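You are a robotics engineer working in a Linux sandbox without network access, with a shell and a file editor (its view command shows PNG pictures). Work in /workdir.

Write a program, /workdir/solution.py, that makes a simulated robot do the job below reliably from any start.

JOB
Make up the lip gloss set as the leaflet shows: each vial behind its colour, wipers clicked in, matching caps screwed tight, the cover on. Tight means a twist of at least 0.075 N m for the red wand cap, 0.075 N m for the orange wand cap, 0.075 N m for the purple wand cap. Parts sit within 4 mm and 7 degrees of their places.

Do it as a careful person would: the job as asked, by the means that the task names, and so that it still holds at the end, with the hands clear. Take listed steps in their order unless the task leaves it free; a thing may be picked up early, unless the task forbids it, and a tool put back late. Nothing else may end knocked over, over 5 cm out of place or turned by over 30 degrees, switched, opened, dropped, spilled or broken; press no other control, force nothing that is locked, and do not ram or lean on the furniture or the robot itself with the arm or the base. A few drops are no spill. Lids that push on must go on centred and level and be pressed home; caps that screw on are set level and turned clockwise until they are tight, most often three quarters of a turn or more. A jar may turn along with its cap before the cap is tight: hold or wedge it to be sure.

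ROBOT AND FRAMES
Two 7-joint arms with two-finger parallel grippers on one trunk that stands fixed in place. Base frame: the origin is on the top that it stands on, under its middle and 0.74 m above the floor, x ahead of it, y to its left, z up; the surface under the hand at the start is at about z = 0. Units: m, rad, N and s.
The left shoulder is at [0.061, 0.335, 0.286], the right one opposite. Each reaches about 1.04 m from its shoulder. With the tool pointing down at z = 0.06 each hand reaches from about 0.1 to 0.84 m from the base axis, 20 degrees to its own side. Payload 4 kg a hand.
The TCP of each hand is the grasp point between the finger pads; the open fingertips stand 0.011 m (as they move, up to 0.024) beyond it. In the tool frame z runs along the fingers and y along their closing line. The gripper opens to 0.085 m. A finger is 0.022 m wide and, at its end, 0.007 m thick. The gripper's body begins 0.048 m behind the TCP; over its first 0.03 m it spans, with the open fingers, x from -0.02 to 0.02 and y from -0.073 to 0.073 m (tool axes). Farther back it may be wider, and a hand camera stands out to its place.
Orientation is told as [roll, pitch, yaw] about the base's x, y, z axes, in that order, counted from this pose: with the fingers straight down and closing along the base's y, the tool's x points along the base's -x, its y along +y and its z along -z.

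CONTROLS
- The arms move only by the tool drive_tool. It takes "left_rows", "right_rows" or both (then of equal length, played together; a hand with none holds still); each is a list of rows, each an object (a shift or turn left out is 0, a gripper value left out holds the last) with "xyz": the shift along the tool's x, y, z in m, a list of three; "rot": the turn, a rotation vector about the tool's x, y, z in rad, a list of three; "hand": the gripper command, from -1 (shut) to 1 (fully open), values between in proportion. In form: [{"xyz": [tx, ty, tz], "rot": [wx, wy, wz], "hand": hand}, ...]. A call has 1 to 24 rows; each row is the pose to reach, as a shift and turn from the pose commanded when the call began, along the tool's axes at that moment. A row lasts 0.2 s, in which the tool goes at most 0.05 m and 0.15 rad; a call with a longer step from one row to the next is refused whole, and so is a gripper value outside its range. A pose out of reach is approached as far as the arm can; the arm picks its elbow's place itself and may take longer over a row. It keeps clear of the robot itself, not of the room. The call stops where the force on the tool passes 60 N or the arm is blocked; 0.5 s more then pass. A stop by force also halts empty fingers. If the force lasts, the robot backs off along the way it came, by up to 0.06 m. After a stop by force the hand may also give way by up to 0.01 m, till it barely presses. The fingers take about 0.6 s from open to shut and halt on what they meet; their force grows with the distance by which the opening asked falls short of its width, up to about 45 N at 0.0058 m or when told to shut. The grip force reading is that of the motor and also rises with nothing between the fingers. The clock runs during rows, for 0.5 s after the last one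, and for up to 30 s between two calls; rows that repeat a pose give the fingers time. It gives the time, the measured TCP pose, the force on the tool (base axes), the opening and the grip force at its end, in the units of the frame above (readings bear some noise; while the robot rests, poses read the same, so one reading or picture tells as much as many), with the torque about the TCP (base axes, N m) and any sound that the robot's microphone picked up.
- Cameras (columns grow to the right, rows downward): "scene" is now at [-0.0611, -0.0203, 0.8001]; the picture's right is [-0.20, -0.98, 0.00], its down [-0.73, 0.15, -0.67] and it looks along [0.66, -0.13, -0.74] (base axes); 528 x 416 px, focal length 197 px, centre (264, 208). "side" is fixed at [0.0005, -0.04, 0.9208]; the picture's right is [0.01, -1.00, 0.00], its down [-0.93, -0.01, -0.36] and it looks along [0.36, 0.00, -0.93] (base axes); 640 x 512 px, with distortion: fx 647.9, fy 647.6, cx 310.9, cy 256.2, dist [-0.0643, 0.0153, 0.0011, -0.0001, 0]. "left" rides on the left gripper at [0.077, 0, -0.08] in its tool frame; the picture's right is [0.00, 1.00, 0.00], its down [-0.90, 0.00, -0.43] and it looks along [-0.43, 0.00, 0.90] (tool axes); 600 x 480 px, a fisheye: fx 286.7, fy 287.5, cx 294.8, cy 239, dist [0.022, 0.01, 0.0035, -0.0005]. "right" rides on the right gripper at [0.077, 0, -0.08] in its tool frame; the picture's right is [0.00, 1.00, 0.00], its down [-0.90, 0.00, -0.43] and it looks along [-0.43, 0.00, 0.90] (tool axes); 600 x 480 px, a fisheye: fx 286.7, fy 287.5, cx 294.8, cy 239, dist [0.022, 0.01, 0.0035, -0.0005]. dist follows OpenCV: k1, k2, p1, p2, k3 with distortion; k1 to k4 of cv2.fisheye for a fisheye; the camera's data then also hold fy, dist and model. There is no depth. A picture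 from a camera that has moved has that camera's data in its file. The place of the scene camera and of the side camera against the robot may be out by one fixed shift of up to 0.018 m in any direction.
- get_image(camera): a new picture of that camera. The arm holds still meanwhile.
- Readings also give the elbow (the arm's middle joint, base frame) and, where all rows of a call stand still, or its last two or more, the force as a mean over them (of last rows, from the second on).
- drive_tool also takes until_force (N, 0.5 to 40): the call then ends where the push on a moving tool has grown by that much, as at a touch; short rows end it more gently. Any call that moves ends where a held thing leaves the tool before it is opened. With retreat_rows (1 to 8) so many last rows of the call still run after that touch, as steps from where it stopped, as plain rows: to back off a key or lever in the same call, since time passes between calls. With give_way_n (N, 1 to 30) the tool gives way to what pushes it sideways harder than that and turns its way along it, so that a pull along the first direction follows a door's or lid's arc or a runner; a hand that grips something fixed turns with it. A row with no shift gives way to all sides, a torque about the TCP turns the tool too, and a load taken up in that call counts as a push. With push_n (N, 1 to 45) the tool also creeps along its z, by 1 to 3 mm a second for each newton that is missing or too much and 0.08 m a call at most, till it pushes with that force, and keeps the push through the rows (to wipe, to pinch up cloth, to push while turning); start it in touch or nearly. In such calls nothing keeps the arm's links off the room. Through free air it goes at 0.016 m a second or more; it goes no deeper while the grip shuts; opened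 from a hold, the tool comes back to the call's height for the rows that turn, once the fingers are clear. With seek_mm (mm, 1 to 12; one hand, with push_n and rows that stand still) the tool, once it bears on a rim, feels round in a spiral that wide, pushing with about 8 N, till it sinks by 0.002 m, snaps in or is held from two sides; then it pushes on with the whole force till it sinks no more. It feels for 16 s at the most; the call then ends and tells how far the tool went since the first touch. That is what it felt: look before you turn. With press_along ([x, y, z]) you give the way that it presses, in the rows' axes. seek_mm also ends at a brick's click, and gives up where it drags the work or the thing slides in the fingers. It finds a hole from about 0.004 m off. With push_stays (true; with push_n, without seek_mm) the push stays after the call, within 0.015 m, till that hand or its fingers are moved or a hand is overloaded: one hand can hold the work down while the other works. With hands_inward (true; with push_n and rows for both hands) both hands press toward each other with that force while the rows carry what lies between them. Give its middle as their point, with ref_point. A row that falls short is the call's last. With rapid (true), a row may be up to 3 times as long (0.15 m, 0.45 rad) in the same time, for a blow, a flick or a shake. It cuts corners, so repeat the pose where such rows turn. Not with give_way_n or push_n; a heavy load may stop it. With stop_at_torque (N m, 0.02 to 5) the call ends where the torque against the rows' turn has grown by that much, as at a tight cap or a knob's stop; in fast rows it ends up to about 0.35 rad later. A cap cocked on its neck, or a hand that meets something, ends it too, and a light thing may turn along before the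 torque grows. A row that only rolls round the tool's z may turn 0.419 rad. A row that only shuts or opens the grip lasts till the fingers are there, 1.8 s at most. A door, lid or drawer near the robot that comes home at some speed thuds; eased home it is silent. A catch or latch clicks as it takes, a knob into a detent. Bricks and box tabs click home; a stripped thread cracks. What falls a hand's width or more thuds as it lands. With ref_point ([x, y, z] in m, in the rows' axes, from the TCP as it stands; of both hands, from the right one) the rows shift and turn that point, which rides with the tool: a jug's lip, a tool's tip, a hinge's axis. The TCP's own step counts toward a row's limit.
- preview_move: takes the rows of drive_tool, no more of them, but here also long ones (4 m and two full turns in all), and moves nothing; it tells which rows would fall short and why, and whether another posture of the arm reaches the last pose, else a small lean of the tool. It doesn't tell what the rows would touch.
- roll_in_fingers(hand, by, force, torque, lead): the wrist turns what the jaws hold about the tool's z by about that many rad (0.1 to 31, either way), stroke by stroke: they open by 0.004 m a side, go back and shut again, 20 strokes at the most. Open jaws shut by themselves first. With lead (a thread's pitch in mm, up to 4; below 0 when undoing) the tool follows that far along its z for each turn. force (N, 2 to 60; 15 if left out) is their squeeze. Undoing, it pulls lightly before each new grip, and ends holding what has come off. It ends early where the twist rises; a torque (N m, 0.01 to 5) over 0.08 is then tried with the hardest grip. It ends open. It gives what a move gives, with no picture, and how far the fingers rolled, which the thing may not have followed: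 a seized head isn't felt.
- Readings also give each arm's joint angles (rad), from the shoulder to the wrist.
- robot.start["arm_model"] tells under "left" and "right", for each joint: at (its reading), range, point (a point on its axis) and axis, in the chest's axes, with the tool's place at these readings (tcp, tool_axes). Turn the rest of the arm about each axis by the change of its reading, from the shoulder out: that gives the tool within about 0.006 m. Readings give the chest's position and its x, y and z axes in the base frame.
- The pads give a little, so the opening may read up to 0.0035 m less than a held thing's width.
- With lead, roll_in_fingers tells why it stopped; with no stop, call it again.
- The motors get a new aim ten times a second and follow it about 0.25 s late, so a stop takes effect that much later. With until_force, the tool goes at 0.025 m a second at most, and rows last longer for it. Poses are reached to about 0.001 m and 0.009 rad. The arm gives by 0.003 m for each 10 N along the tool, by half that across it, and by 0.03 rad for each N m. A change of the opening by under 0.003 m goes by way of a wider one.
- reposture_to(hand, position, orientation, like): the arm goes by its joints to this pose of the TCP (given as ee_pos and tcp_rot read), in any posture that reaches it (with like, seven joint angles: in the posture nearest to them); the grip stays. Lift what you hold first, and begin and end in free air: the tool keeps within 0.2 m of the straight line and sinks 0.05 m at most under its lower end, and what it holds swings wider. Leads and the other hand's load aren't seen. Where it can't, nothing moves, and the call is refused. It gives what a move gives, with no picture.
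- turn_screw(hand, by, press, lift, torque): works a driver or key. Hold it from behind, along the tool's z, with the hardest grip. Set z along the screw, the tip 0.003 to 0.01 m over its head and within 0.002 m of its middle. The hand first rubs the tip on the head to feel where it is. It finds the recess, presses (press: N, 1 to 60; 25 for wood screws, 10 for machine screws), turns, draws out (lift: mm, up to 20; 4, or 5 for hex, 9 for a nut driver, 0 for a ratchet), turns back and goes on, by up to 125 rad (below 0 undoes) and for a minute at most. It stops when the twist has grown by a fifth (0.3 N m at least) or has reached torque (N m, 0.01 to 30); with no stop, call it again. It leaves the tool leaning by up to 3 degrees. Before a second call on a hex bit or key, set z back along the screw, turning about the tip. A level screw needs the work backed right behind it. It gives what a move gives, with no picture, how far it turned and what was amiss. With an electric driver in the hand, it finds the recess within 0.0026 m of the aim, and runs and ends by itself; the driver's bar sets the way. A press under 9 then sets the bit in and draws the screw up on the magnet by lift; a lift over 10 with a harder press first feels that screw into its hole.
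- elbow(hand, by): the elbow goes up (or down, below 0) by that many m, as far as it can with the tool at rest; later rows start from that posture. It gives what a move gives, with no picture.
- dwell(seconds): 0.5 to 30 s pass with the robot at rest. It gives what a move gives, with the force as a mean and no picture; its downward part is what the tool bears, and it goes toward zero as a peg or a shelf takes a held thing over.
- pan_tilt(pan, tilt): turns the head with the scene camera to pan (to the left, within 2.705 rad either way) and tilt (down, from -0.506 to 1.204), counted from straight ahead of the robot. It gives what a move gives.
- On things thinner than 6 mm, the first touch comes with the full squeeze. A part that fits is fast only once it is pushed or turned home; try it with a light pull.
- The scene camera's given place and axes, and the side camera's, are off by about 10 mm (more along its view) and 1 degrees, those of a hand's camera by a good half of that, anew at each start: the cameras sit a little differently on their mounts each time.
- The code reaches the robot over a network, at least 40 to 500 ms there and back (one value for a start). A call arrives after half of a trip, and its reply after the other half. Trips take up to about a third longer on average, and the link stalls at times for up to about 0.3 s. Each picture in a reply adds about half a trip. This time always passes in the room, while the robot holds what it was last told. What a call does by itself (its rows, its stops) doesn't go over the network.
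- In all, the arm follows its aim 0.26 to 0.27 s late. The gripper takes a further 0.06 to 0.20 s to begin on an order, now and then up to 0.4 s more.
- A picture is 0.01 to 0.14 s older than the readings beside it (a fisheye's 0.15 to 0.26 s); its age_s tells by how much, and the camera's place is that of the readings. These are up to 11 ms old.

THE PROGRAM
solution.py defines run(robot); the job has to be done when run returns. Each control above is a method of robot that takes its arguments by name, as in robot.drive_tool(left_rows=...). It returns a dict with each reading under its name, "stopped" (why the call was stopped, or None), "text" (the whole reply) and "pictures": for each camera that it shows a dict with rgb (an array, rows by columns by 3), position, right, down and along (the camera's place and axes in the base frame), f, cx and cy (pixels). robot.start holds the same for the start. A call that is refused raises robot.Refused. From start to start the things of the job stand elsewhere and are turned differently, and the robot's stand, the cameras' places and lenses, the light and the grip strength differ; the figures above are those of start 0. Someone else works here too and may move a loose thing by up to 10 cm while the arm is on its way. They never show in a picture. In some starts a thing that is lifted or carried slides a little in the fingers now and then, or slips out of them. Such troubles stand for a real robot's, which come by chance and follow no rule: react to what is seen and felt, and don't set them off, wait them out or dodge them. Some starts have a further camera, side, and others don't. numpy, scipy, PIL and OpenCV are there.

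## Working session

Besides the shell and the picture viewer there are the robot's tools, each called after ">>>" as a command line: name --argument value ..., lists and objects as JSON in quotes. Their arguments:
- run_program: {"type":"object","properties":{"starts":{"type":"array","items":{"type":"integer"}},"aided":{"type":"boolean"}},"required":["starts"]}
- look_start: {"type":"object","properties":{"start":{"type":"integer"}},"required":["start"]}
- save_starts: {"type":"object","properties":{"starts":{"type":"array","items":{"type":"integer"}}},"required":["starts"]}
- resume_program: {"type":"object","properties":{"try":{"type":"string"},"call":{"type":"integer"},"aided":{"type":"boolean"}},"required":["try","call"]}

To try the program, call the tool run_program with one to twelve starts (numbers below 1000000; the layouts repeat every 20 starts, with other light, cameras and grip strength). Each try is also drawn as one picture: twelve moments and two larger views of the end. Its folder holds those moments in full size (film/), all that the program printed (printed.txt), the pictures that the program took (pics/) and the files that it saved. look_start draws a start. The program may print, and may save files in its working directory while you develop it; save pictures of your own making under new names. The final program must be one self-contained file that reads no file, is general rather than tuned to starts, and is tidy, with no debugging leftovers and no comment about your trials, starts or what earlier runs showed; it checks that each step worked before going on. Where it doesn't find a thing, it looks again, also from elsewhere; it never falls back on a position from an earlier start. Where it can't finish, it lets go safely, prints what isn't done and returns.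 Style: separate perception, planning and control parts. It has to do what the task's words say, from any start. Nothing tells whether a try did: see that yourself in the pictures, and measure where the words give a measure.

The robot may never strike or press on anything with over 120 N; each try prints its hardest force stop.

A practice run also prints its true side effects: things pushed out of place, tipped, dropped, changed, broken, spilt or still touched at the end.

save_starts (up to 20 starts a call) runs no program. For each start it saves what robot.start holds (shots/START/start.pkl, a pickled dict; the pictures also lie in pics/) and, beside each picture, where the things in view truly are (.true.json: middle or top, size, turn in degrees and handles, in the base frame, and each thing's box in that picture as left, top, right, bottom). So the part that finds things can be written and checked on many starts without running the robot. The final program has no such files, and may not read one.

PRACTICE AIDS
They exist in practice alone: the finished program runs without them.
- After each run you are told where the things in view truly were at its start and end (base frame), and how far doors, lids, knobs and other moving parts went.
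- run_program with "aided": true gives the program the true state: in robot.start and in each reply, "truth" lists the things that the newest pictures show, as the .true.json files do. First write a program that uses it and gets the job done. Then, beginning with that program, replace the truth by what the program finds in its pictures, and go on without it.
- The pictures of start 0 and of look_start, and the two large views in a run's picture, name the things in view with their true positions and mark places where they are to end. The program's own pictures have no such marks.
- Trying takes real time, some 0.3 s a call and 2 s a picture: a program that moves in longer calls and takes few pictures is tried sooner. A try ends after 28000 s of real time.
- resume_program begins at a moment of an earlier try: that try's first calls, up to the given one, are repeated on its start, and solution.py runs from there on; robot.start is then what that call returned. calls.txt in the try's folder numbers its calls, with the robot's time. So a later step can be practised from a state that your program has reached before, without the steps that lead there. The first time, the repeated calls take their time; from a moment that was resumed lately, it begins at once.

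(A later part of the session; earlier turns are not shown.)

```bash
cd /workdir/dev; cat p3_plan.py p4_ctrl.py dbg.py dv.py m.py
```

```text
# ======================================================================================
# Planning: reach and paths
# ======================================================================================

UPPER_ARM, FOREARM, HAND_LENGTH = 0.421, 0.3143, 0.3095
WRIST_SPAN = (0.262, 0.715)


class Reach:
    """An arm's kinematics with its elbow up."""

    def __init__(self, model, chest):
        self.shoulder = np.add(chest, [*model["point"][0][:2], model["point"][1][2]])
        self.sign = -np.sign(model["axis"][0][2])

    def wrist(self, tool):
        """The wrist's bearing, distance over the ground and height, counted from the shoulder."""
        x, y, z = tool[:3, 3] - HAND_LENGTH * tool[:3, 2] - self.shoulder
        return np.array([np.arctan2(y, x), np.hypot(x, y), z])

    def twist(self, tool):
        """How far the hand is turned from the middle of its range, where the camera is outermost."""
        return wrap(tool_angles(tool)[0] - self.wrist(tool)[0] - np.pi)

    def posture(self, tool):
        bearing, radius, height = self.wrist(tool)
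        bend = (radius ** 2 + height ** 2 - UPPER_ARM ** 2 - FOREARM ** 2) / (2 * UPPER_ARM * FOREARM)
        elbow = np.arccos(np.clip(bend, -1, 1))
        lift = np.arctan2(radius, height) - np.arctan2(FOREARM * np.sin(elbow), UPPER_ARM + FOREARM * bend)
        hand = inverse(turn(z=bearing) @ turn(y=lift + elbow)) @ tool
        roll = np.arctan2(hand[1, 2], hand[0, 2])
        spin = wrap(np.arctan2(hand[2, 1], -hand[2, 0]) - np.pi)
        return np.array([-self.sign * bearing, lift, 0.0, elbow, self.sign * roll, tilt(hand), self.sign * spin])

    def strain(self, tool):
        """How awkward a pose is for the arm; infinite where it is out of reach."""
        span, twist = np.hypot(*self.wrist(tool)[1:]), abs(self.twist(tool))
        if not WRIST_SPAN[0] < span < WRIST_SPAN[1] or twist > 2.75 or self.posture(tool)[5] > 1.9:
            return np.inf
        return 0.1 * twist + ramp(twist, 2.0, 2.75) + ramp(span, 0.30, WRIST_SPAN[0]) + ramp(span, 0.55, 0.72)

    def within_span(self, tool):
        """The pose, shifted toward or away from the shoulder as far as the wrist's span requires."""
        bearing, radius, height = self.wrist(tool)
        least, most = (np.sqrt(max(span ** 2 - height ** 2, 0.19 ** 2))
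                       for span in (WRIST_SPAN[0] + 0.001, WRIST_SPAN[1] - 0.001))
        change = np.clip(radius, least, most) - radius
        return shift(change * np.cos(bearing), change * np.sin(bearing)) @ tool

    def swing(self, start, goal, start_twist=None):
        """Poses from start to goal that keep the wrist within its span and its range of twist."""
        first = self.twist(start) if start_twist is None else start_twist
        (_, *from_angles), (goal_yaw, *to_angles) = tool_angles(start), tool_angles(goal)
        turned = self.twist(goal) - first + self.wrist(goal)[0] - self.wrist(start)[0]
        count = int(max(abs(turned) / 0.9, length(goal[:3, 3] - start[:3, 3]) / 0.09)) + 1
        places = np.linspace(start[:3, 3], goal[:3, 3], count + 1)[1:-1]
        angles = np.linspace([goal_yaw - turned, *from_angles], [goal_yaw, *to_angles], count + 1)[1:-1]
        return [self.within_span(tool_pose(place, *angle)) for place, angle in zip(places, angles)] + [goal]

    def route(self, start, goal, height, start_twist=None):
        """Up to a travelling height, across, and down to the goal."""
        above_start, above_goal = (raised(pose, max(0.0, height - pose[2, 3])) for pose in (start, goal))
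        return [above_start, *self.swing(above_start, above_goal, start_twist), goal]


# ======================================================================================
# Control
# ======================================================================================

ARM_GIVE = np.array([0.00015, 0.00015, 0.00035])


class Setback(Exception):
    """A step did not go as planned; the job looks again and tries once more."""


class Link:
    """Calls the robot and keeps its newest readings."""

    def __init__(self, robot):
        self.robot = robot
        self.readings = dict(robot.start)

    def call(self, control, **arguments):
        try:
            reply = getattr(self.robot, control)(**arguments)
        except self.robot.Refused as refusal:
            raise Setback(f"{control} was refused: {refusal}") from refusal
        if "clock" in reply:
            self.readings = {**self.readings, **reply}
        return reply


def paced(start, path, step, turn_step):
    """One pose for each row along a path, easing in and out."""
    poses = [start, *path]
    legs = [np.r_[b[:3, 3] - a[:3, 3], rotation_vector(inverse(a) @ b)] for a, b in zip(poses, poses[1:])]
    ends = np.cumsum([0.0] + [max(length(leg[:3]) / step, length(leg[3:]) / turn_step, 1e-6) for leg in legs])
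    count = int(np.ceil(ends[-1] + min(2.0, ends[-1])))
    speeds = np.minimum(np.minimum(np.arange(1, count + 1), np.arange(count, 0, -1)), 3)
    rows = []
    for progress in np.cumsum(speeds) / speeds.sum() * ends[-1]:
        k = min(np.searchsorted(ends, progress), len(legs)) - 1
        part = legs[k] * (progress - ends[k]) / (ends[k + 1] - ends[k])
        rows.append(shift(*part[:3]) @ poses[k] @ turn(*part[3:]))
    return rows


class Arm:
    """One arm with its gripper and its camera."""

    def __init__(self, link, side):
        start = link.robot.start
        self.link, self.side = link, side
        self.reach = Reach(start["arm_model"][side], start["chest position"])
        self.camera = HandCamera(start["pictures"][side])
        self.aim = self.pose

    def reading(self, name):
        return self.link.readings[f"{self.side}_{name}"]

    @property
    def pose(self):
        return tool_pose(self.reading("ee_pos"), *self.reading("tcp_rot")[::-1])

    @property
    def unloaded_pose(self):
        """Where the tool would be if the arm did not give way to the force on it."""
        push = self.reading("force") @ self.pose[:3, :3]
        return self.pose @ shift(*(-ARM_GIVE * push * (abs(push) > 2)))

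    @property
    def opening(self):
        return self.reading("gripper_width")

    @property
    def twist(self):
        """The hand's twist, counted on past half a turn where the wrist is wound that far."""
        twist, joints = self.reach.twist(self.pose), self.reading("joint angles")
        wound = -self.reach.sign * (joints[6] + joints[4] * np.cos(joints[5]))
        return wound + wrap(twist - wound)

    def look(self):
        picture = self.link.call("get_image", camera=self.side)["pictures"][self.side]
        return View(self.camera, picture["rgb"], self.pose, self.opening)

    def rows(self, poses, opening=None):
        grip = {} if opening is None else {"hand": float(2 * opening / FULL_OPENING - 1)}
        rows, turned = [], np.zeros(3)
        for pose in poses:
            step = inverse(self.aim) @ pose
            ways = rotation_vector(step) + np.outer([0, -2 * np.pi], unit(rotation_vector(step)))
            turned = ways[length(ways - turned).argmin()]
            rows.append({"xyz": step[:3, 3].tolist(), "rot": turned.tolist(), **grip})
        return {f"{self.side}_rows": rows}

    def can_follow(self, path):
        kept = np.unique(np.linspace(len(path) - 1, 0, 24).round().astype(int))
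        return "fall short" not in self.link.call("preview_move", **self.rows([path[k] for k in kept]))["text"]

    def drive(self, poses, opening=None, **options):
        """Play one row for each pose.  Returns why the rows were stopped, or None."""
        for first in range(0, len(poses), 24):
            part = poses[first:first + 24]
            reply = self.link.call("drive_tool", **self.rows(part, opening), **options)
            stopped = reply["stopped"] or ("out of reach" if "out of reach" in reply["text"] else None)
            self.aim = self.unloaded_pose if stopped or "push_n" in options else part[-1]
            if stopped:
                return stopped
        return None

    def follow(self, *legs, step=0.045, turn_step=0.14, opening=None, rest=2):
        """Go through free air along legs, each a list of poses, halting briefly after each."""
        poses = [self.aim]
        for leg in legs:
            poses += paced(poses[-1], leg, step, turn_step) + [leg[-1]]
        stopped = self.drive(poses[1:] + rest * poses[-1:], opening)
        if stopped:
            raise Setback(f"the {self.side} arm was stopped: {stopped}")

    def settle(self, goal, point=(0, 0, 0), tolerance=0.0005):
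        """Correct in free air until a point that rides with the tool is where the goal puts it."""
        for _ in range(3):
            miss = apply(goal, point) - apply(self.pose, point)
            turned = rotation_vector(inverse(self.pose) @ goal)
            if length(miss[:2]) < tolerance and abs(miss[2]) < 2 * tolerance and length(turned) < 0.009:
                break
            if length(turned) < 0.009:
                self.aim = shift(*-miss) @ goal
            else:
                self.aim = self.pose
            self.drive([goal] * 2)

    def travel(self, goal, height, **pace):
        path = self.reach.route(self.aim, goal, height, self.twist)
        if not self.can_follow(path):
            raise Setback(f"the {self.side} arm has no clear way to its goal")
        self.follow(path[:1], path[1:-1], path[-1:], **pace)

    def reposture(self, goal):
        """Go to a pose by the joints, ending with the elbow up."""
        self.link.call("reposture_to", hand=self.side, position=goal[:3, 3].tolist(),
                       orientation=tool_angles(goal)[::-1].tolist(), like=self.reach.posture(goal).tolist())
        self.aim = self.pose

    def set_opening(self, opening):
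        self.drive([self.aim], opening)

    def force(self):
        """The mean force on the resting tool."""
        self.link.call("dwell", seconds=0.5)
        return np.array(self.reading("force"))



# ---- development only ----
import pickle as _pk, sys as _sys, traceback as _tb, time as _time
_LOG=[]; _F=open('trace.txt','w'); _STATE={}
np.set_printoptions(linewidth=200,suppress=True,precision=2)
def note(*a): print(*a,file=_F); _F.flush()
def ps(P): return '%s %s'%(np.round(P[:3,3]*1e3,1),np.round(np.degrees(Rotation.from_matrix(P[:3,:3]).as_euler('xyz')),1))
_call=Link.call
def _logged(self,control,**a):
    _STATE['n']=_STATE.get('n',0)+1
    who='>'.join(f.name for f in _tb.extract_stack()[:-1] if f.filename.endswith('solution.py') and f.name not in('run','_run','drive','<module>','_look','_w') and not f.name.startswith('<'))
    try: r=_call(self,control,**a)
    except Exception as e: note('#%d'%_STATE['n'],who,control,'EXC',e); raise
    if r.get('truth'): _STATE['truth']=r['truth']
    opt={k:(round(v,3) if isinstance(v,float) else v) for k,v in a.items() if not k.endswith('rows') and k not in('like','position','orientation')}
    if 'clock' in r:
        extra=[x for x in r['text'].split('\n') if not x.startswith(('left_','right_','chest','head','clock','truth')) and 'joints allow' not in x and 'stops so far' not in x]
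        for h in SIDES:
            if a.get('hand')==h or h+'_rows' in a or (control=='dwell' and h==_STATE.get('h')):
                _STATE['h']=h
                note('#%d'%_STATE['n'],'t=%.0f'%r['clock'],who,opt or '',h[0].upper(),np.array(r[h+'_ee_pos'])*1e3,r[h+'_tcp_rot'],'F',r[h+'_force'],'T',r[h+'_ft_torque'],'w %.1f'%(r[h+'_gripper_width']*1e3),r[h+'_gripper_force'],'q',np.round(r[h+'_joint angles'],1),'|',' / '.join(extra))
    elif control=='preview_move':
        if 'every' not in r['text']: note('#%d'%_STATE['n'],who,r['text'])
    else: note('#%d'%_STATE['n'],who,'PIC',len(_LOG))
    _STATE['who']=who
    return r
Link.call=_logged
_look0=Arm.look
def _look(self,*a,**k):
    v=_look0(self,*a,**k)
    _LOG.append(dict(side=self.side,png=cv2.imencode('.png',np.clip(v.rgb/v.camera.gain+.5,0,255).astype(np.uint8))[1],tool=v.tool,opening=v.opening,cam=v.camera.__dict__,truth=_STATE.get('truth'),who=_STATE['who'],call=_STATE['n']))
    return v
Arm.look=_look
_run=run
def run(robot):
    _STATE['truth']=robot.start.get('truth')
    try: _run(robot)
    finally: _pk.dump(_LOG,open('log.pkl','wb'))
import sys,os,glob,types,pickle,time
from m import *
PARTS=sorted(glob.glob('/workdir/dev/p[0-9]_*.py'))
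S=types.ModuleType('S'); sys.modules['S']=S
for f in PARTS: exec(compile(open(f).read(),f,'exec'),S.__dict__)
globals().update({k:v for k,v in S.__dict__.items() if not k.startswith('__')})
np.set_printoptions(linewidth=200,suppress=True,precision=2)
def tpose(t): return shift(t['centre'][0],t['centre'][1],t['foot_top_z'][0])@turn(z=np.radians(t['yaw']))
def ps(P): return '%s %s'%(np.round(P[:3,3]*1e3,2),np.round(np.degrees(Rotation.from_matrix(P[:3,:3]).as_euler('xyz')),1))
def draw(view,shape,pose,size=300,half=None,screens=(),marks=True):
    e=match_edges(view,shape,pose,2,screens); u=view.project(apply(pose,e.points))
    if len(u)==0: u=view.project(apply(pose,[shape.middle]))
    c=np.round((u.max(0)+u.min(0))/2); half=half or int((u.max(0)-u.min(0)).max()*.6+8)
    k=size/(2*half+1)
    M=np.array([[k,0,(half+.5-c[0])*k-.5],[0,k,(half+.5-c[1])*k-.5]])
    im=cv2.warpAffine(np.clip(view.rgb,0,255).astype(np.uint8),M,(size,size),flags=cv2.INTER_CUBIC)
    if marks:
      for p,f in zip(u,e.found&(abs(e.misses(pose))<1.2)):
        q=M@np.r_[p,1]; cv2.circle(im,(int(round(q[0])),int(round(q[1]))),1,(0,255,0) if f else (0,200,255),-1)
    return np.ascontiguousarray(im[::-1,::-1])
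def loadviews(r,s='*'):
    out=[];cams={}
    for p in log(r,s):
        if p['side'] not in cams:
            c=cams[p['side']]=HandCamera.__new__(HandCamera); c.__dict__.update(p['cam'])
        v=View(cams[p['side']],cv2.imdecode(p['png'],-1),p['tool'],p['opening']); v.info={k:x for k,x in p.items() if k!='png'}; out.append(v)
    return out
def u8(v,g=1): return np.ascontiguousarray(np.clip(v.rgb*g,0,255).astype(np.uint8)[::-1,::-1])
def crop(v,P,half,size=300,g=1.2):
    u=v.project(np.array([P],float))[0]
    return cv2.resize(cv2.getRectSubPix(np.clip(v.rgb*g,0,255).astype(np.uint8),(2*half,2*half),tuple(map(float,u)))[::-1,::-1],(size,size),interpolation=cv2.INTER_CUBIC)
import json,glob,pickle,numpy as np,cv2
def truth(s):
    T={}
    out=[]
    for f in sorted(glob.glob(f'/workdir/shots/{s}/pics/*.true.json')):
        for t in json.load(open(f))['things']:
            k=(t['name'],tuple(t.get('centre',t.get('top',[]))))
            if k not in T: T[k]=t
    return list(T.values())
def start(s): return pickle.load(open(f'/workdir/shots/{s}/start.pkl','rb'))
def sheet(ims,cols,out,scale=1):
    h=max(i.shape[0] for i in ims); w=max(i.shape[1] for i in ims)
    rows=(len(ims)+cols-1)//cols
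    S=np.zeros((rows*h,cols*w,3),np.uint8)
    for k,i in enumerate(ims):
        S[k//cols*h:k//cols*h+i.shape[0],k%cols*w:k%cols*w+i.shape[1]]=i
    if scale!=1: S=cv2.resize(S,None,fx=scale,fy=scale,interpolation=cv2.INTER_CUBIC if scale>1 else cv2.INTER_AREA)
    cv2.imwrite(out,S[...,::-1])
def log(r,s="*"):
    return pickle.load(open(glob.glob(f'/workdir/runs/{r:03d}_start{s}/log.pkl')[0],'rb'))
```

```bash
cd /workdir/dev; cat e6.py eh5.py; cat tr.sh trf.sh; echo; cat ../runs/011_start13/trace.txt | cut -c1-330 | head -20; cat ../runs/011_start13/printed.txt | tail -5
```

```text
def tpose(t): return shift(t['centre'][0],t['centre'][1],t['foot_top_z'][0])@turn(z=np.radians(t['yaw']))
TR={}
def tr(n):
    L=[t for t in _STATE['truth'] if t['name']==n]
    if L: TR[n]=L
    return TR[n]
def show(n): note('   TRUTH',[(t['centre'],t['yaw'],t['tilt'],t['foot_top_z']) for t in tr(n)])
def best(arm,P,yaws): return min((tool_pose(P,y) for y in yaws),key=arm.reach.strain)
def park(arm): 
    s=arm.reach.sign; return tool_pose([0.33,0.36*s,0.2],np.pi/2*-s)
def calib(arm):
    fits=[]
    for tw,z,off in((-2.2,.14,0),(-1.2,.2,.05),(0,.14,0),(1.2,.2,-.05),(2.2,.14,0),(1.2,.14,.04)):
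        c=tpose(tr('gloss stand')[0])[:3,3]; b=np.arctan2(*(c-arm.reach.shoulder)[1::-1])
        arm.travel(arm.reach.within_span(tool_pose([c[0],c[1],z],b+np.pi-tw*arm.reach.sign)@shift(-.02,off,0)),.14)
        v=arm.look(); fits.append(fit_shape(StandShape(),tpose(tr('gloss stand')[0]),[v],freedom(height=.01,tip=.02),reach=12))
    S=calibrate_mount(arm.camera,fits); note('calib',ps(S),[f.support for f in fits]); return S
def park(arm):
    s=arm.reach.sign; return tool_pose([0.31,0.46*s,0.17],-2.0*s)
def survey(a):
    s=a.reach.sign
    for x,y,z,yaw in ((.34,.36,.18,np.pi),(.32,.2,.18,2.9),(.27,.04,.18,2.6),(.25,.04,.18,1.6),(.31,.2,.18,1.6)):
        try: a.travel(a.reach.within_span(tool_pose([x,y*s,z],yaw*s)),.17,opening=.085); a.look()
        except Setback as e: note(e)
    a.link.call('elbow',hand=a.side,by=.2)
    a.travel(park(a),.17); a.look(); a.reposture(park(a))
def run(robot):
    link=Link(robot); L,R=Arm(link,'left'),Arm(link,'right')
    for t in robot.start['truth']: tr(t['name'])
    for a in (L,R):
        p=park(a); x=min(p[0,3],a.pose[0,3]); a.follow([frame([x,p[1,3],a.pose[2,3]],a.pose[:3,:3])],[frame([x,*p[1:3,3]],a.pose[:3,:3])]); a.reposture(p); a.look()
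    for a in (R,L): calib(a); survey(a)
    S=tpose(tr('gloss stand')[0])
    def drop(a,name,P,h,w,yaws,where,lean,z):
        try:
            T=best(a,P+[0,0,h],yaws); a.travel(raised(T,.03),.16,opening=w+.014); a.follow([T],step=.01); a.set_opening(w-.005)
            a.follow([raised(T,.11)]); a.look(); show(name)
            b=np.arctan2(*(np.array(where)-a.reach.shoulder[:2])[::-1])
            a.travel(tool_pose([*where,z],b+np.pi,-lean),max(z,T[2,3]+.11)); a.look(); show(name); a.set_opening(w+.02); a.force()
            for d in(-.04,.04): a.travel(a.reach.within_span(tool_pose([*where,.15],b+np.pi)@shift(-.03,d)),.16); a.look()
            show(name)
        except Setback as e: note(name,e)
    W=[tpose(t) for t in robot.start['truth'] if 'wiper' in t['name']]
    rd=np.arange(12)*np.pi/6
    for g,wh,l in zip(W,((.17,.17),(.36,.18),W[2][:2,3]),(.7,0,.7)): drop(L,'white wiper',g[:3,3],.029,.0142,rd,wh,l,.13)
    for c,wh,l in zip(COLOURS,((.25,.52),(.4,.5)),(.7,0)):
        g=tpose(tr(c+' gloss vial')[0]); drop(L,c+' gloss vial',g[:3,3],.056,.022,heading(g)+np.arange(4)*np.pi/2,wh,l,.16)
    for c,wh,l in zip(COLOURS,((.37,-.41),(.18,-.05),(.36,-.03)),(0,0,0)):
        g=tpose(tr(c+' wand cap')[0]); drop(R,c+' wand cap',g[:3,3],.086,.022,rd,wh,l,.21)
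    g=tpose(tr('clear cover')[0]); drop(R,'clear cover',g[:3,3],.09,.042,heading(g)+np.arange(2)*np.pi,(.44,-.33),0,.21)
    R.travel(park(R),.17); L.travel(park(L),.17)
    for a in (R,L): survey(a)
def tpose(t): return shift(t['centre'][0],t['centre'][1],t['foot_top_z'][0])@turn(z=np.radians(t['yaw']))
TR={}
def tr(n):
    L=[t for t in _STATE['truth'] if t['name']==n]
    if L: TR[n]=L
    return TR[n]
def show(n): note('   TRUTH',[(t['centre'],t['yaw'],t['tilt'],t['foot_top_z']) for t in tr(n)])
def best(arm,P,yaws): return min((tool_pose(P,y) for y in yaws),key=arm.reach.strain)
def park(arm): 
    s=arm.reach.sign; return tool_pose([0.33,0.36*s,0.2],np.pi/2*-s)
def calib(arm):
    fits=[]
    for tw,z,off in((-2.2,.14,0),(-1.2,.2,.05),(0,.14,0),(1.2,.2,-.05),(2.2,.14,0),(1.2,.14,.04)):
        c=tpose(tr('gloss stand')[0])[:3,3]; b=np.arctan2(*(c-arm.reach.shoulder)[1::-1])
        arm.travel(arm.reach.within_span(tool_pose([c[0],c[1],z],b+np.pi-tw*arm.reach.sign)@shift(-.02,off,0)),.14)
        v=arm.look(); fits.append(fit_shape(StandShape(),tpose(tr('gloss stand')[0]),[v],freedom(height=.01,tip=.02),reach=12))
    S=calibrate_mount(arm.camera,fits); note('calib',ps(S),[f.support for f in fits]); return S

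ML,MR,S0=map(np.array,([[-0.0008462782034787486, -0.901846574317052, -0.4320555985122744, 0.07655262399645531], [0.9999813478470203, -0.003376611679249908, 0.005089445119410426, -0.003763528765610853], [-0.0060487826261367865, -0.4320432326586829, 0.90183261048965, -0.06964630207189389], [0.0, 0.0, 0.0, 1.0]], [[0.003740393970523722, -0.9007273981628784, -0.43436869552452384, 0.07598901491805886], [0.9999867501796883, 0.0018327833535613086, 0.004810443871888636, -0.0017299173914413655], [-0.0035367948782693273, -0.43438093317261306, 0.9007223190185077, -0.07860863906497335], [0.0, 0.0, 0.0, 1.0]], [[-0.8658656032306147, -0.5002766805899356, -1.084925069676235e-08, 0.29603531747525313], [0.5002766805899354, -0.8658656032306145, 1.4040742688657205e-08, 0.17252260896868876], [-1.6418249144451118e-08, 6.729769012455702e-09, 1.0, 2.3421050201503706e-08], [0.0, 0.0, 0.0, 1.0]]))

def setup(robot):
    if not robot.start.get('pictures'):
        robot.start['pictures']={}
        for c in ('left','right','scene'):
            r=robot.get_image(camera=c); robot.start['pictures'].update(r['pictures']); robot.start['truth']=_STATE['truth']=r['truth']
    link=Link(robot); L,R=Arm(link,'left'),Arm(link,'right')
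    L.camera.mount,R.camera.mount=ML,MR
    for t in robot.start.get('truth',[]): tr(t['name'])
    return link,L,R

def twist(a,n=6):
    t=[a.link.robot.dwell(seconds=.5)[a.side+'_ft_torque'][2] for _ in range(n)]
    note('   twist %.3f sd %.3f yaw %.3f'%(np.mean(t),np.std(t),a.reading('tcp_rot')[2])); return np.mean(t)
#!/bin/bash
# tr.sh run start  -> trace without force/torque
sed -E 's/ F \[[^]]*\] T \[[^]]*\]//; s/ +/ /g; s/\[ /[/g' /workdir/runs/$(printf %03d $1)_start$2/trace.txt
#!/bin/bash
sed -E 's/ q \[[^]]*\]//; s/ +/ /g; s/\[ /[/g; s/, /,/g; s/; the commanded pose now.*//' /workdir/runs/$(printf %03d $1)_*$2*/trace.txt

#1 t=5 follow  L [308.4 462.6 265.6] [0.005, 0.009, 0.01] F [-0.2, 0.9, -0.6] T [-0.01, -0.01, -0.02] w 85.2 0.1 q [ 1.4 -0.7  1.2  2.   0.6  1.4  2.7] | the left upper arm leant on something, up to 32 N / stopped in row 19 (left hand): the arm was blocked (upper arm on something outside); the commanded pose is now the measured 
    p=park(a); x=min(p[0,3],a.pose[0,3]); a.follow([frame([x,p[1,3],a.pose[2,3]],a.pose[:3,:3])],[frame([x,*p[1:3,3]],a.pose[:3,:3])]); a.reposture(p); a.look()
                                          ~~~~~~~~^^^^^^^^^^^^^^^^^^^^^^^^^^^^^^^^^^^^^^^^^^^^^^^^^^^^^^^^^^^^^^^^^^^^^^^^^^^^^^^^^^^^
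  File "solution.py", line 692, in follow
    raise Setback(f"the {self.side} arm was stopped: {stopped}")
<run_path>.Setback: the left arm was stopped: stopped in row 19 (left hand): the arm was blocked (upper arm on something outside); the commanded pose is now the measured one
```

```bash
cd /workdir; ls runs/011_start13 runs/011_start13/film; for s in 0 7 9; do echo == $s; grep -v PIC runs/011_start$s/trace.txt | awk -F'|' 'length($2)>3' | sed -E 's/ F \[.*\] T \[[^]]*\]//' | cut -c1-260 | head -30; done
```

```text
runs/011_start13:
calls.txt
film
film.png
log.pkl
pics
printed.txt
solution.py
trace.txt

runs/011_start13/film:
00_0s.png
01_0s.png
02_0s.png
03_5s.png
04_5s.png
05_5s.png
06_5s.png
07_5s.png
08_5s.png
09_5s.png
10_5s.png
11_5s.png
== 0
#41 t=80 survey {'hand': 'right', 'by': 0.2} R [ 310.8 -200.1  177.8] [0.002, -0.002, -1.604] w 85.2 0.0 q [-0.1  0.2 -0.7  2.2  0.2  0.8  0.9] | right hand out of reach, approached as far as the arm can: row 1
#80 t=138 survey {'hand': 'left', 'by': 0.2} L [310.5 200.  179.2] [-0.005, -0.003, 1.604] w 85.1 0.1 q [ 0.1  0.1 -0.4  2.2  0.1  0.8  1. ] | left hand out of reach, approached as far as the arm can: row 1
#95 t=164 drop>set_opening  L [170.  170.6 130.6] [0.0, -0.704, 2.173] w 34.4 0.1 q [ 0.6  0.7 -0.6  2.   0.2  1.3 -0.4] | heard: thud
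#112 t=186 drop>set_opening  L [359.2 179.9 130.1] [0.004, -0.004, 2.674] w 34.4 0.0 q [ 0.1  0.4 -0.5  2.1  0.3  0.7 -0.3] | heard: thud
#123 t=200 drop>set_opening  L [353.8 204.3  45.1] [0.009, 0.003, 2.614] w 7.1 0.1 q [ 0.2  0.6 -0.3  2.3  0.4  0.4 -0.3] | stopped in row 1 (left hand): the held thing left the tool; the commanded pose is now the measured one
#144 t=228 drop>travel>follow  L [271.8 484.3 176.4] [0.007, -0.609, -2.456] w 22.1 27.1 q [-0.7  0.5 -0.1  1.8  0.   1.4 -0. ] | the left forearm leant on something, up to 64 N / hardest press of base, trunk or arm so far: 44 N / stopped in row 12 (left hand)
#146 t=233 drop>travel>follow  L [433.7 197.3  94.7] [0.0, 0.004, -3.051] w 36.6 0.1 q [ 0.1  0.5 -0.3  2.   0.2  0.7 -0.7] | the left forearm leant on something, up to 7 N / heard: thud / hardest press of base, trunk or arm so far: 44 N
#147 t=235 drop>follow  L [433.1 197.2  66.2] [0.0, 0.004, -3.051] w 36.6 0.0 q [ 0.2  0.6 -0.3  2.   0.3  0.6 -0.7] | hardest press of base, trunk or arm so far: 44 N
#148 t=237 drop>set_opening  L [433.1 197.2  66.1] [0.0, 0.004, -3.051] w 22.2 26.5 q [ 0.2  0.6 -0.3  2.   0.3  0.6 -0.7] | hardest press of base, trunk or arm so far: 44 N
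#149 t=239 drop>follow  L [432.3 197.4 175.9] [0.0, 0.004, -3.051] w 22.2 26.5 q [ 0.1  0.4 -0.3  1.9  0.2  0.9 -0.6] | hardest press of base, trunk or arm so far: 44 N
#152 t=244 drop>travel>follow  L [401.2 499.4 160.5] [0.004, 0.002, -2.679] w 22.2 26.9 q [-0.6  0.4 -0.1  1.9  0.1  0.8 -0.1] | hardest press of base, trunk or arm so far: 44 N
#154 t=245 drop>set_opening  L [401.2 499.4 160.5] [0.004, 0.002, -2.679] w 42.4 0.1 q [-0.6  0.4 -0.1  1.9  0.1  0.8 -0.1] | heard: thud / hardest press of base, trunk or arm so far: 44 N
#155 t=246 drop>force {'seconds': 0.5} L [401.2 499.4 160.5] [0.004, 0.002, -2.679] w 42.4 0.0 q [-0.6  0.4 -0.1  1.9  0.1  0.8 -0.1] | hardest press of base, trunk or arm so far: 44 N
#157 t=249 drop>travel>follow  L [356.5 521.7 149.5] [0.004, 0.002, -2.679] w 42.4 0.0 q [-0.7  0.3 -0.1  2.   0.   0.8  0.1] | hardest press of base, trunk or arm so far: 44 N
#160 t=252 drop>travel>follow  L [390.4 450.5 150.1] [0.004, 0.002, -2.679] w 42.4 0.1 q [-0.5  0.3 -0.1  2.   0.1  0.8 -0.2] | hardest press of base, trunk or arm so far: 44 N
#163 t=257 drop>travel>follow  R [ 299.8 -256.8  130.4] [0.0, 0.0, -2.618] w 36.4 0.0 q [-0.1  0.2 -0.4  2.4  0.2  0.6  0.1] | hardest press of base, trunk or arm so far: 44 N
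#164 t=260 drop>follow  R [ 300.  -256.7  100.2] [0.0, 0.0, -2.618] w 36.4 0.1 q [-0.   0.3 -0.4  2.4  0.2  0.5 -0. ] | hardest press of base, trunk or arm so far: 44 N
#165 t=261 drop>set_opening  R [ 300.1 -256.7  100.1] [0.0, 0.0, -2.618] w 22.3 30.5 q [-0.   0.3 -0.4  2.4  0.2  0.5 -0. ] | hardest press of base, trunk or arm so far: 44 N
#166 t=263 drop>follow  R [ 300.  -256.1  209.6] [0.0, 0.0, -2.618] w 22.3 29.3 q [-0.2  0.  -0.5  2.2  0.   0.9  0.2] | hardest press of base, trunk or arm so far: 44 N
#169 t=267 drop>travel>follow  R [ 370.1 -410.4  210.5] [0.004, 0.0, 2.894] w 22.3 30.2 q [-0.4  0.2 -0.2  2.   0.   1.  -0. ] | hardest press of base, trunk or arm so far: 44 N
#171 t=268 drop>set_opening  R [ 370.1 -410.4  210.5] [0.004, 0.0, 2.894] w 42.1 0.1 q [-0.4  0.2 -0.2  2.   0.   1.  -0. ] | heard: thud / hardest press of base, trunk or arm so far: 44 N
#172 t=269 drop>force {'seconds': 0.5} R [ 370.1 -410.4  210.5] [0.004, 0.0, 2.894] w 42.1 0.0 q [-0.4  0.2 -0.2  2.   0.   1.  -0. ] | hardest press of base, trunk or arm so far: 44 N
#174 t=272 drop>travel>follow  R [ 349.7 -363.2  150.3] [0.004, 0.0, 2.894] w 42.1 0.1 q [-0.3  0.2 -0.3  2.2  0.1  0.7 -0.2] | hardest press of base, trunk or arm so far: 44 N
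#177 t=275 drop>travel>follow  R [ 330.5 -440.3  150. ] [0.004, 0.0, 2.894] w 42.1 0.1 q [-0.5  0.2 -0.2  2.2  0.1  0.7  0.1] | hardest press of base, trunk or arm so far: 44 N
#180 t=280 drop>travel>follow  R [ 338.3 -135.7  130. ] [-0.002, 0.002, -2.616] w 36.0 0.0 q [ 0.2  0.4 -0.5  2.1  0.3  0.7 -0.4] | hardest press of base, trunk or arm so far: 44 N
#181 t=282 drop>follow  R [ 337.9 -134.9  100.2] [-0.002, 0.002, -2.616] w 36.0 0.1 q [ 0.2  0.5 -0.5  2.1  0.4  0.6 -0.4] | hardest press of base, trunk or arm so far: 44 N
#182 t=283 drop>set_opening  R [ 337.9 -134.9  100.2] [-0.002, 0.002, -2.616] w 22.4 29.9 q [ 0.2  0.5 -0.5  2.1  0.4  0.6 -0.4] | hardest press of base, trunk or arm so far: 44 N
#183 t=285 drop>follow  R [ 337.8 -134.3  209.6] [-0.002, 0.002, -2.616] w 22.4 29.7 q [ 0.1  0.2 -0.6  2.   0.2  1.  -0.3] | hardest press of base, trunk or arm so far: 44 N
#186 t=289 drop>travel>follow  R [180.4 -49.9 209.7] [0.002, -0.002, -1.974] w 22.4 30.2 q [ 0.4  0.2 -0.8  2.1  0.2  1.  -0.2] | hardest press of base, trunk or arm so far: 44 N
#188 t=290 drop>set_opening  R [180.4 -49.9 209.7] [0.002, -0.002, -1.974] w 42.0 0.0 q [ 0.4  0.2 -0.8  2.1  0.2  1.  -0.2] | hardest press of base, trunk or arm so far: 44 N
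== 7
#41 t=98 survey {'hand': 'right', 'by': 0.2} R [ 309.2 -200.   182.6] [0.002, 0.003, -1.604] w 85.3 0.1 q [-0.3  0.2 -0.9  2.2  0.2  0.8  0.8] | right hand out of reach, approached as far as the arm can: row 1
#81 t=172 survey {'hand': 'left', 'by': 0.2} L [311.2 199.1 179.7] [-0.002, 0.0, 1.602] w 85.1 0.0 q [-0.3  0.2 -0.9  2.2  0.2  0.8  0.8] | left hand out of reach, approached as far as the arm can: row 1
#96 t=207 drop>set_opening  L [168.7 169.7 129.8] [-0.001, -0.7, 2.175] w 34.5 0.1 q [ 0.6  0.7 -0.6  2.   0.2  1.3 -0.4] | heard: thud
#115 t=247 drop>set_opening  L [360.3 180.3 129.5] [0.0, -0.003, 2.679] w 34.8 0.1 q [ 0.1  0.4 -0.4  2.1  0.2  0.7 -0.2] | heard: thud
#134 t=286 drop>set_opening  L [284.1 326.7 130.1] [0.001, -0.701, 3.119] w 34.1 0.0 q [-0.4  0.8 -0.7  1.9  0.3  1.4 -0.4] | heard: thud
#151 t=315 drop>set_opening  L [249.5 520.2 159.4] [-0.005, -0.7, -2.351] w 41.6 0.1 q [-1.2  0.7 -0.6  1.7  0.2  1.5 -0.3] | heard: thud
#168 t=344 drop>set_opening  L [400.8 500.8 160. ] [0.0, -0.004, -2.679] w 41.3 0.1 q [-1.   0.5 -0.8  1.9  0.4  0.9 -0.4] | heard: thud
#185 t=373 drop>set_opening  R [ 370.4 -409.6  208.8] [0.009, -0.002, 2.89] w 42.2 0.1 q [-0.4  0.2 -0.1  2.   0.   1.  -0. ] | heard: thud
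#202 t=402 drop>set_opening  R [180.1 -49.6 207.4] [0.005, -0.005, -1.974] w 42.1 0.1 q [ 0.5  0.2 -0.8  2.1  0.2  1.  -0.2] | heard: thud
#219 t=429 drop>set_opening  R [360.6 -29.5 207. ] [-0.002, -0.007, -2.358] w 41.4 0.0 q [ 0.4  0.5 -0.6  1.7  0.3  1.1 -0.3] | heard: thud
#236 t=458 drop>set_opening  R [ 439.7 -330.   208.4] [0.006, -0.002, -3.14] w 61.9 0.0 q [-0.3  0.3 -0.4  1.9  0.2  1.  -0.2] | heard: thud
#263 t=503 survey {'hand': 'right', 'by': 0.2} R [ 308.7 -199.   178.9] [0.0, -0.004, -1.602] w 85.1 0.1 q [-0.4  0.2 -1.   2.2  0.3  0.8  0.7] | right hand out of reach, approached as far as the arm can: row 1
#284 t=542 survey {'hand': 'left', 'by': 0.2} L [309.5 199.1 178.4] [0.0, -0.002, 1.599] w 85.4 0.1 q [-0.1  0.2 -0.7  2.2  0.1  0.8  0.9] | left hand out of reach, approached as far as the arm can: row 1
== 9
#41 t=81 survey {'hand': 'right', 'by': 0.2} R [ 310.1 -201.4  180.4] [0.0, 0.0, -1.604] w 85.3 0.0 q [-0.3  0.2 -0.9  2.2  0.2  0.8  0.8] | right hand out of reach, approached as far as the arm can: row 1
#81 t=140 survey {'hand': 'left', 'by': 0.2} L [310.2 199.5 180.4] [0.002, 0.005, 1.602] w 85.0 0.0 q [-0.4  0.2 -1.   2.2  0.3  0.8  0.8] | left hand out of reach, approached as far as the arm can: row 1
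#96 t=166 drop>set_opening  L [170.  171.4 130.4] [-0.004, -0.698, 2.175] w 33.9 0.0 q [ 0.6  0.7 -0.6  2.   0.2  1.3 -0.4] | heard: thud
#107 t=185 drop>follow  L [287.9 366.2  48.4] [-0.003, 0.0, 0.0] w 28.1 0.1 q [-0.2  0.4 -0.   2.5  0.   0.2 -3. ] | left hand out of reach, approached as far as the arm can: row 4 (row 4: joint 4, 7 at its end (1 is at the shoulder); short by 0.007 m and 0.0 
#120 t=217 drop>set_opening  L [283.  296.6 130.7] [0.003, -0.705, 2.992] w 34.2 0.1 q [-0.3  0.8 -0.7  1.9  0.3  1.4 -0.4] | heard: thud
#135 t=238 drop>travel>follow  L [254.5 513.7 176. ] [0.003, -0.689, -2.396] w 22.2 20.6 q [-1.1  0.7 -0.6  1.7  0.2  1.5 -0.3] | the left forearm leant on something, up to 23 N / stopped in row 15 (left hand): the arm was blocked (forearm on something outside
#137 t=243 drop>travel>follow  L [351.6 273.8  95.5] [0.0, 0.004, 2.825] w 36.2 0.0 q [-0.4  0.5 -0.8  2.3  0.6  0.6 -0.5] | the left forearm leant on something, up to 9 N / heard: thud
#162 t=277 drop>set_opening  R [ 370.7 -409.9  209.4] [-0.002, -0.002, 2.888] w 42.1 0.2 q [-0.4  0.2 -0.1  2.   0.   1.  -0. ] | heard: thud
#163 t=278 drop>force {'seconds': 0.5} R [ 370.7 -409.9  209.4] [-0.002, -0.002, 2.888] w 42.1 0.0 q [-0.4  0.2 -0.1  2.   0.   1.  -0. ] | heard: thud
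#179 t=299 drop>set_opening  R [180.2 -49.3 210.8] [0.0, 0.0, -1.976] w 42.3 0.0 q [ 0.4  0.2 -0.8  2.1  0.2  1.  -0.2] | heard: thud
#196 t=321 drop>set_opening  R [360.9 -29.4 208.9] [0.002, 0.0, -2.36] w 42.2 0.1 q [ 0.3  0.5 -0.7  1.7  0.3  1.1 -0.3] | heard: thud
#211 t=342 drop>travel>follow  R [ 439.8 -328.8  208.7] [-0.002, 0.002, -3.14] w 37.2 0.0 q [-0.4  0.3 -0.5  1.9  0.2  1.  -0.2] | heard: thud / stopped in row 20 (right hand): the held thing left the tool; the commanded pose is now the measured one
#231 t=372 survey {'hand': 'right', 'by': 0.2} R [ 311.5 -199.5  178.9] [0.002, -0.002, -1.597] w 85.1 0.0 q [-0.   0.2 -0.6  2.2  0.1  0.8  0.9] | right hand out of reach, approached as far as the arm can: row 1
#252 t=402 survey {'hand': 'left', 'by': 0.2} L [308.7 199.7 178.7] [-0.007, -0.004, 1.595] w 84.8 0.1 q [-0.3  0.2 -0.9  2.2  0.3  0.8  0.8] | left hand out of reach, approached as far as the arm can: row 1
```

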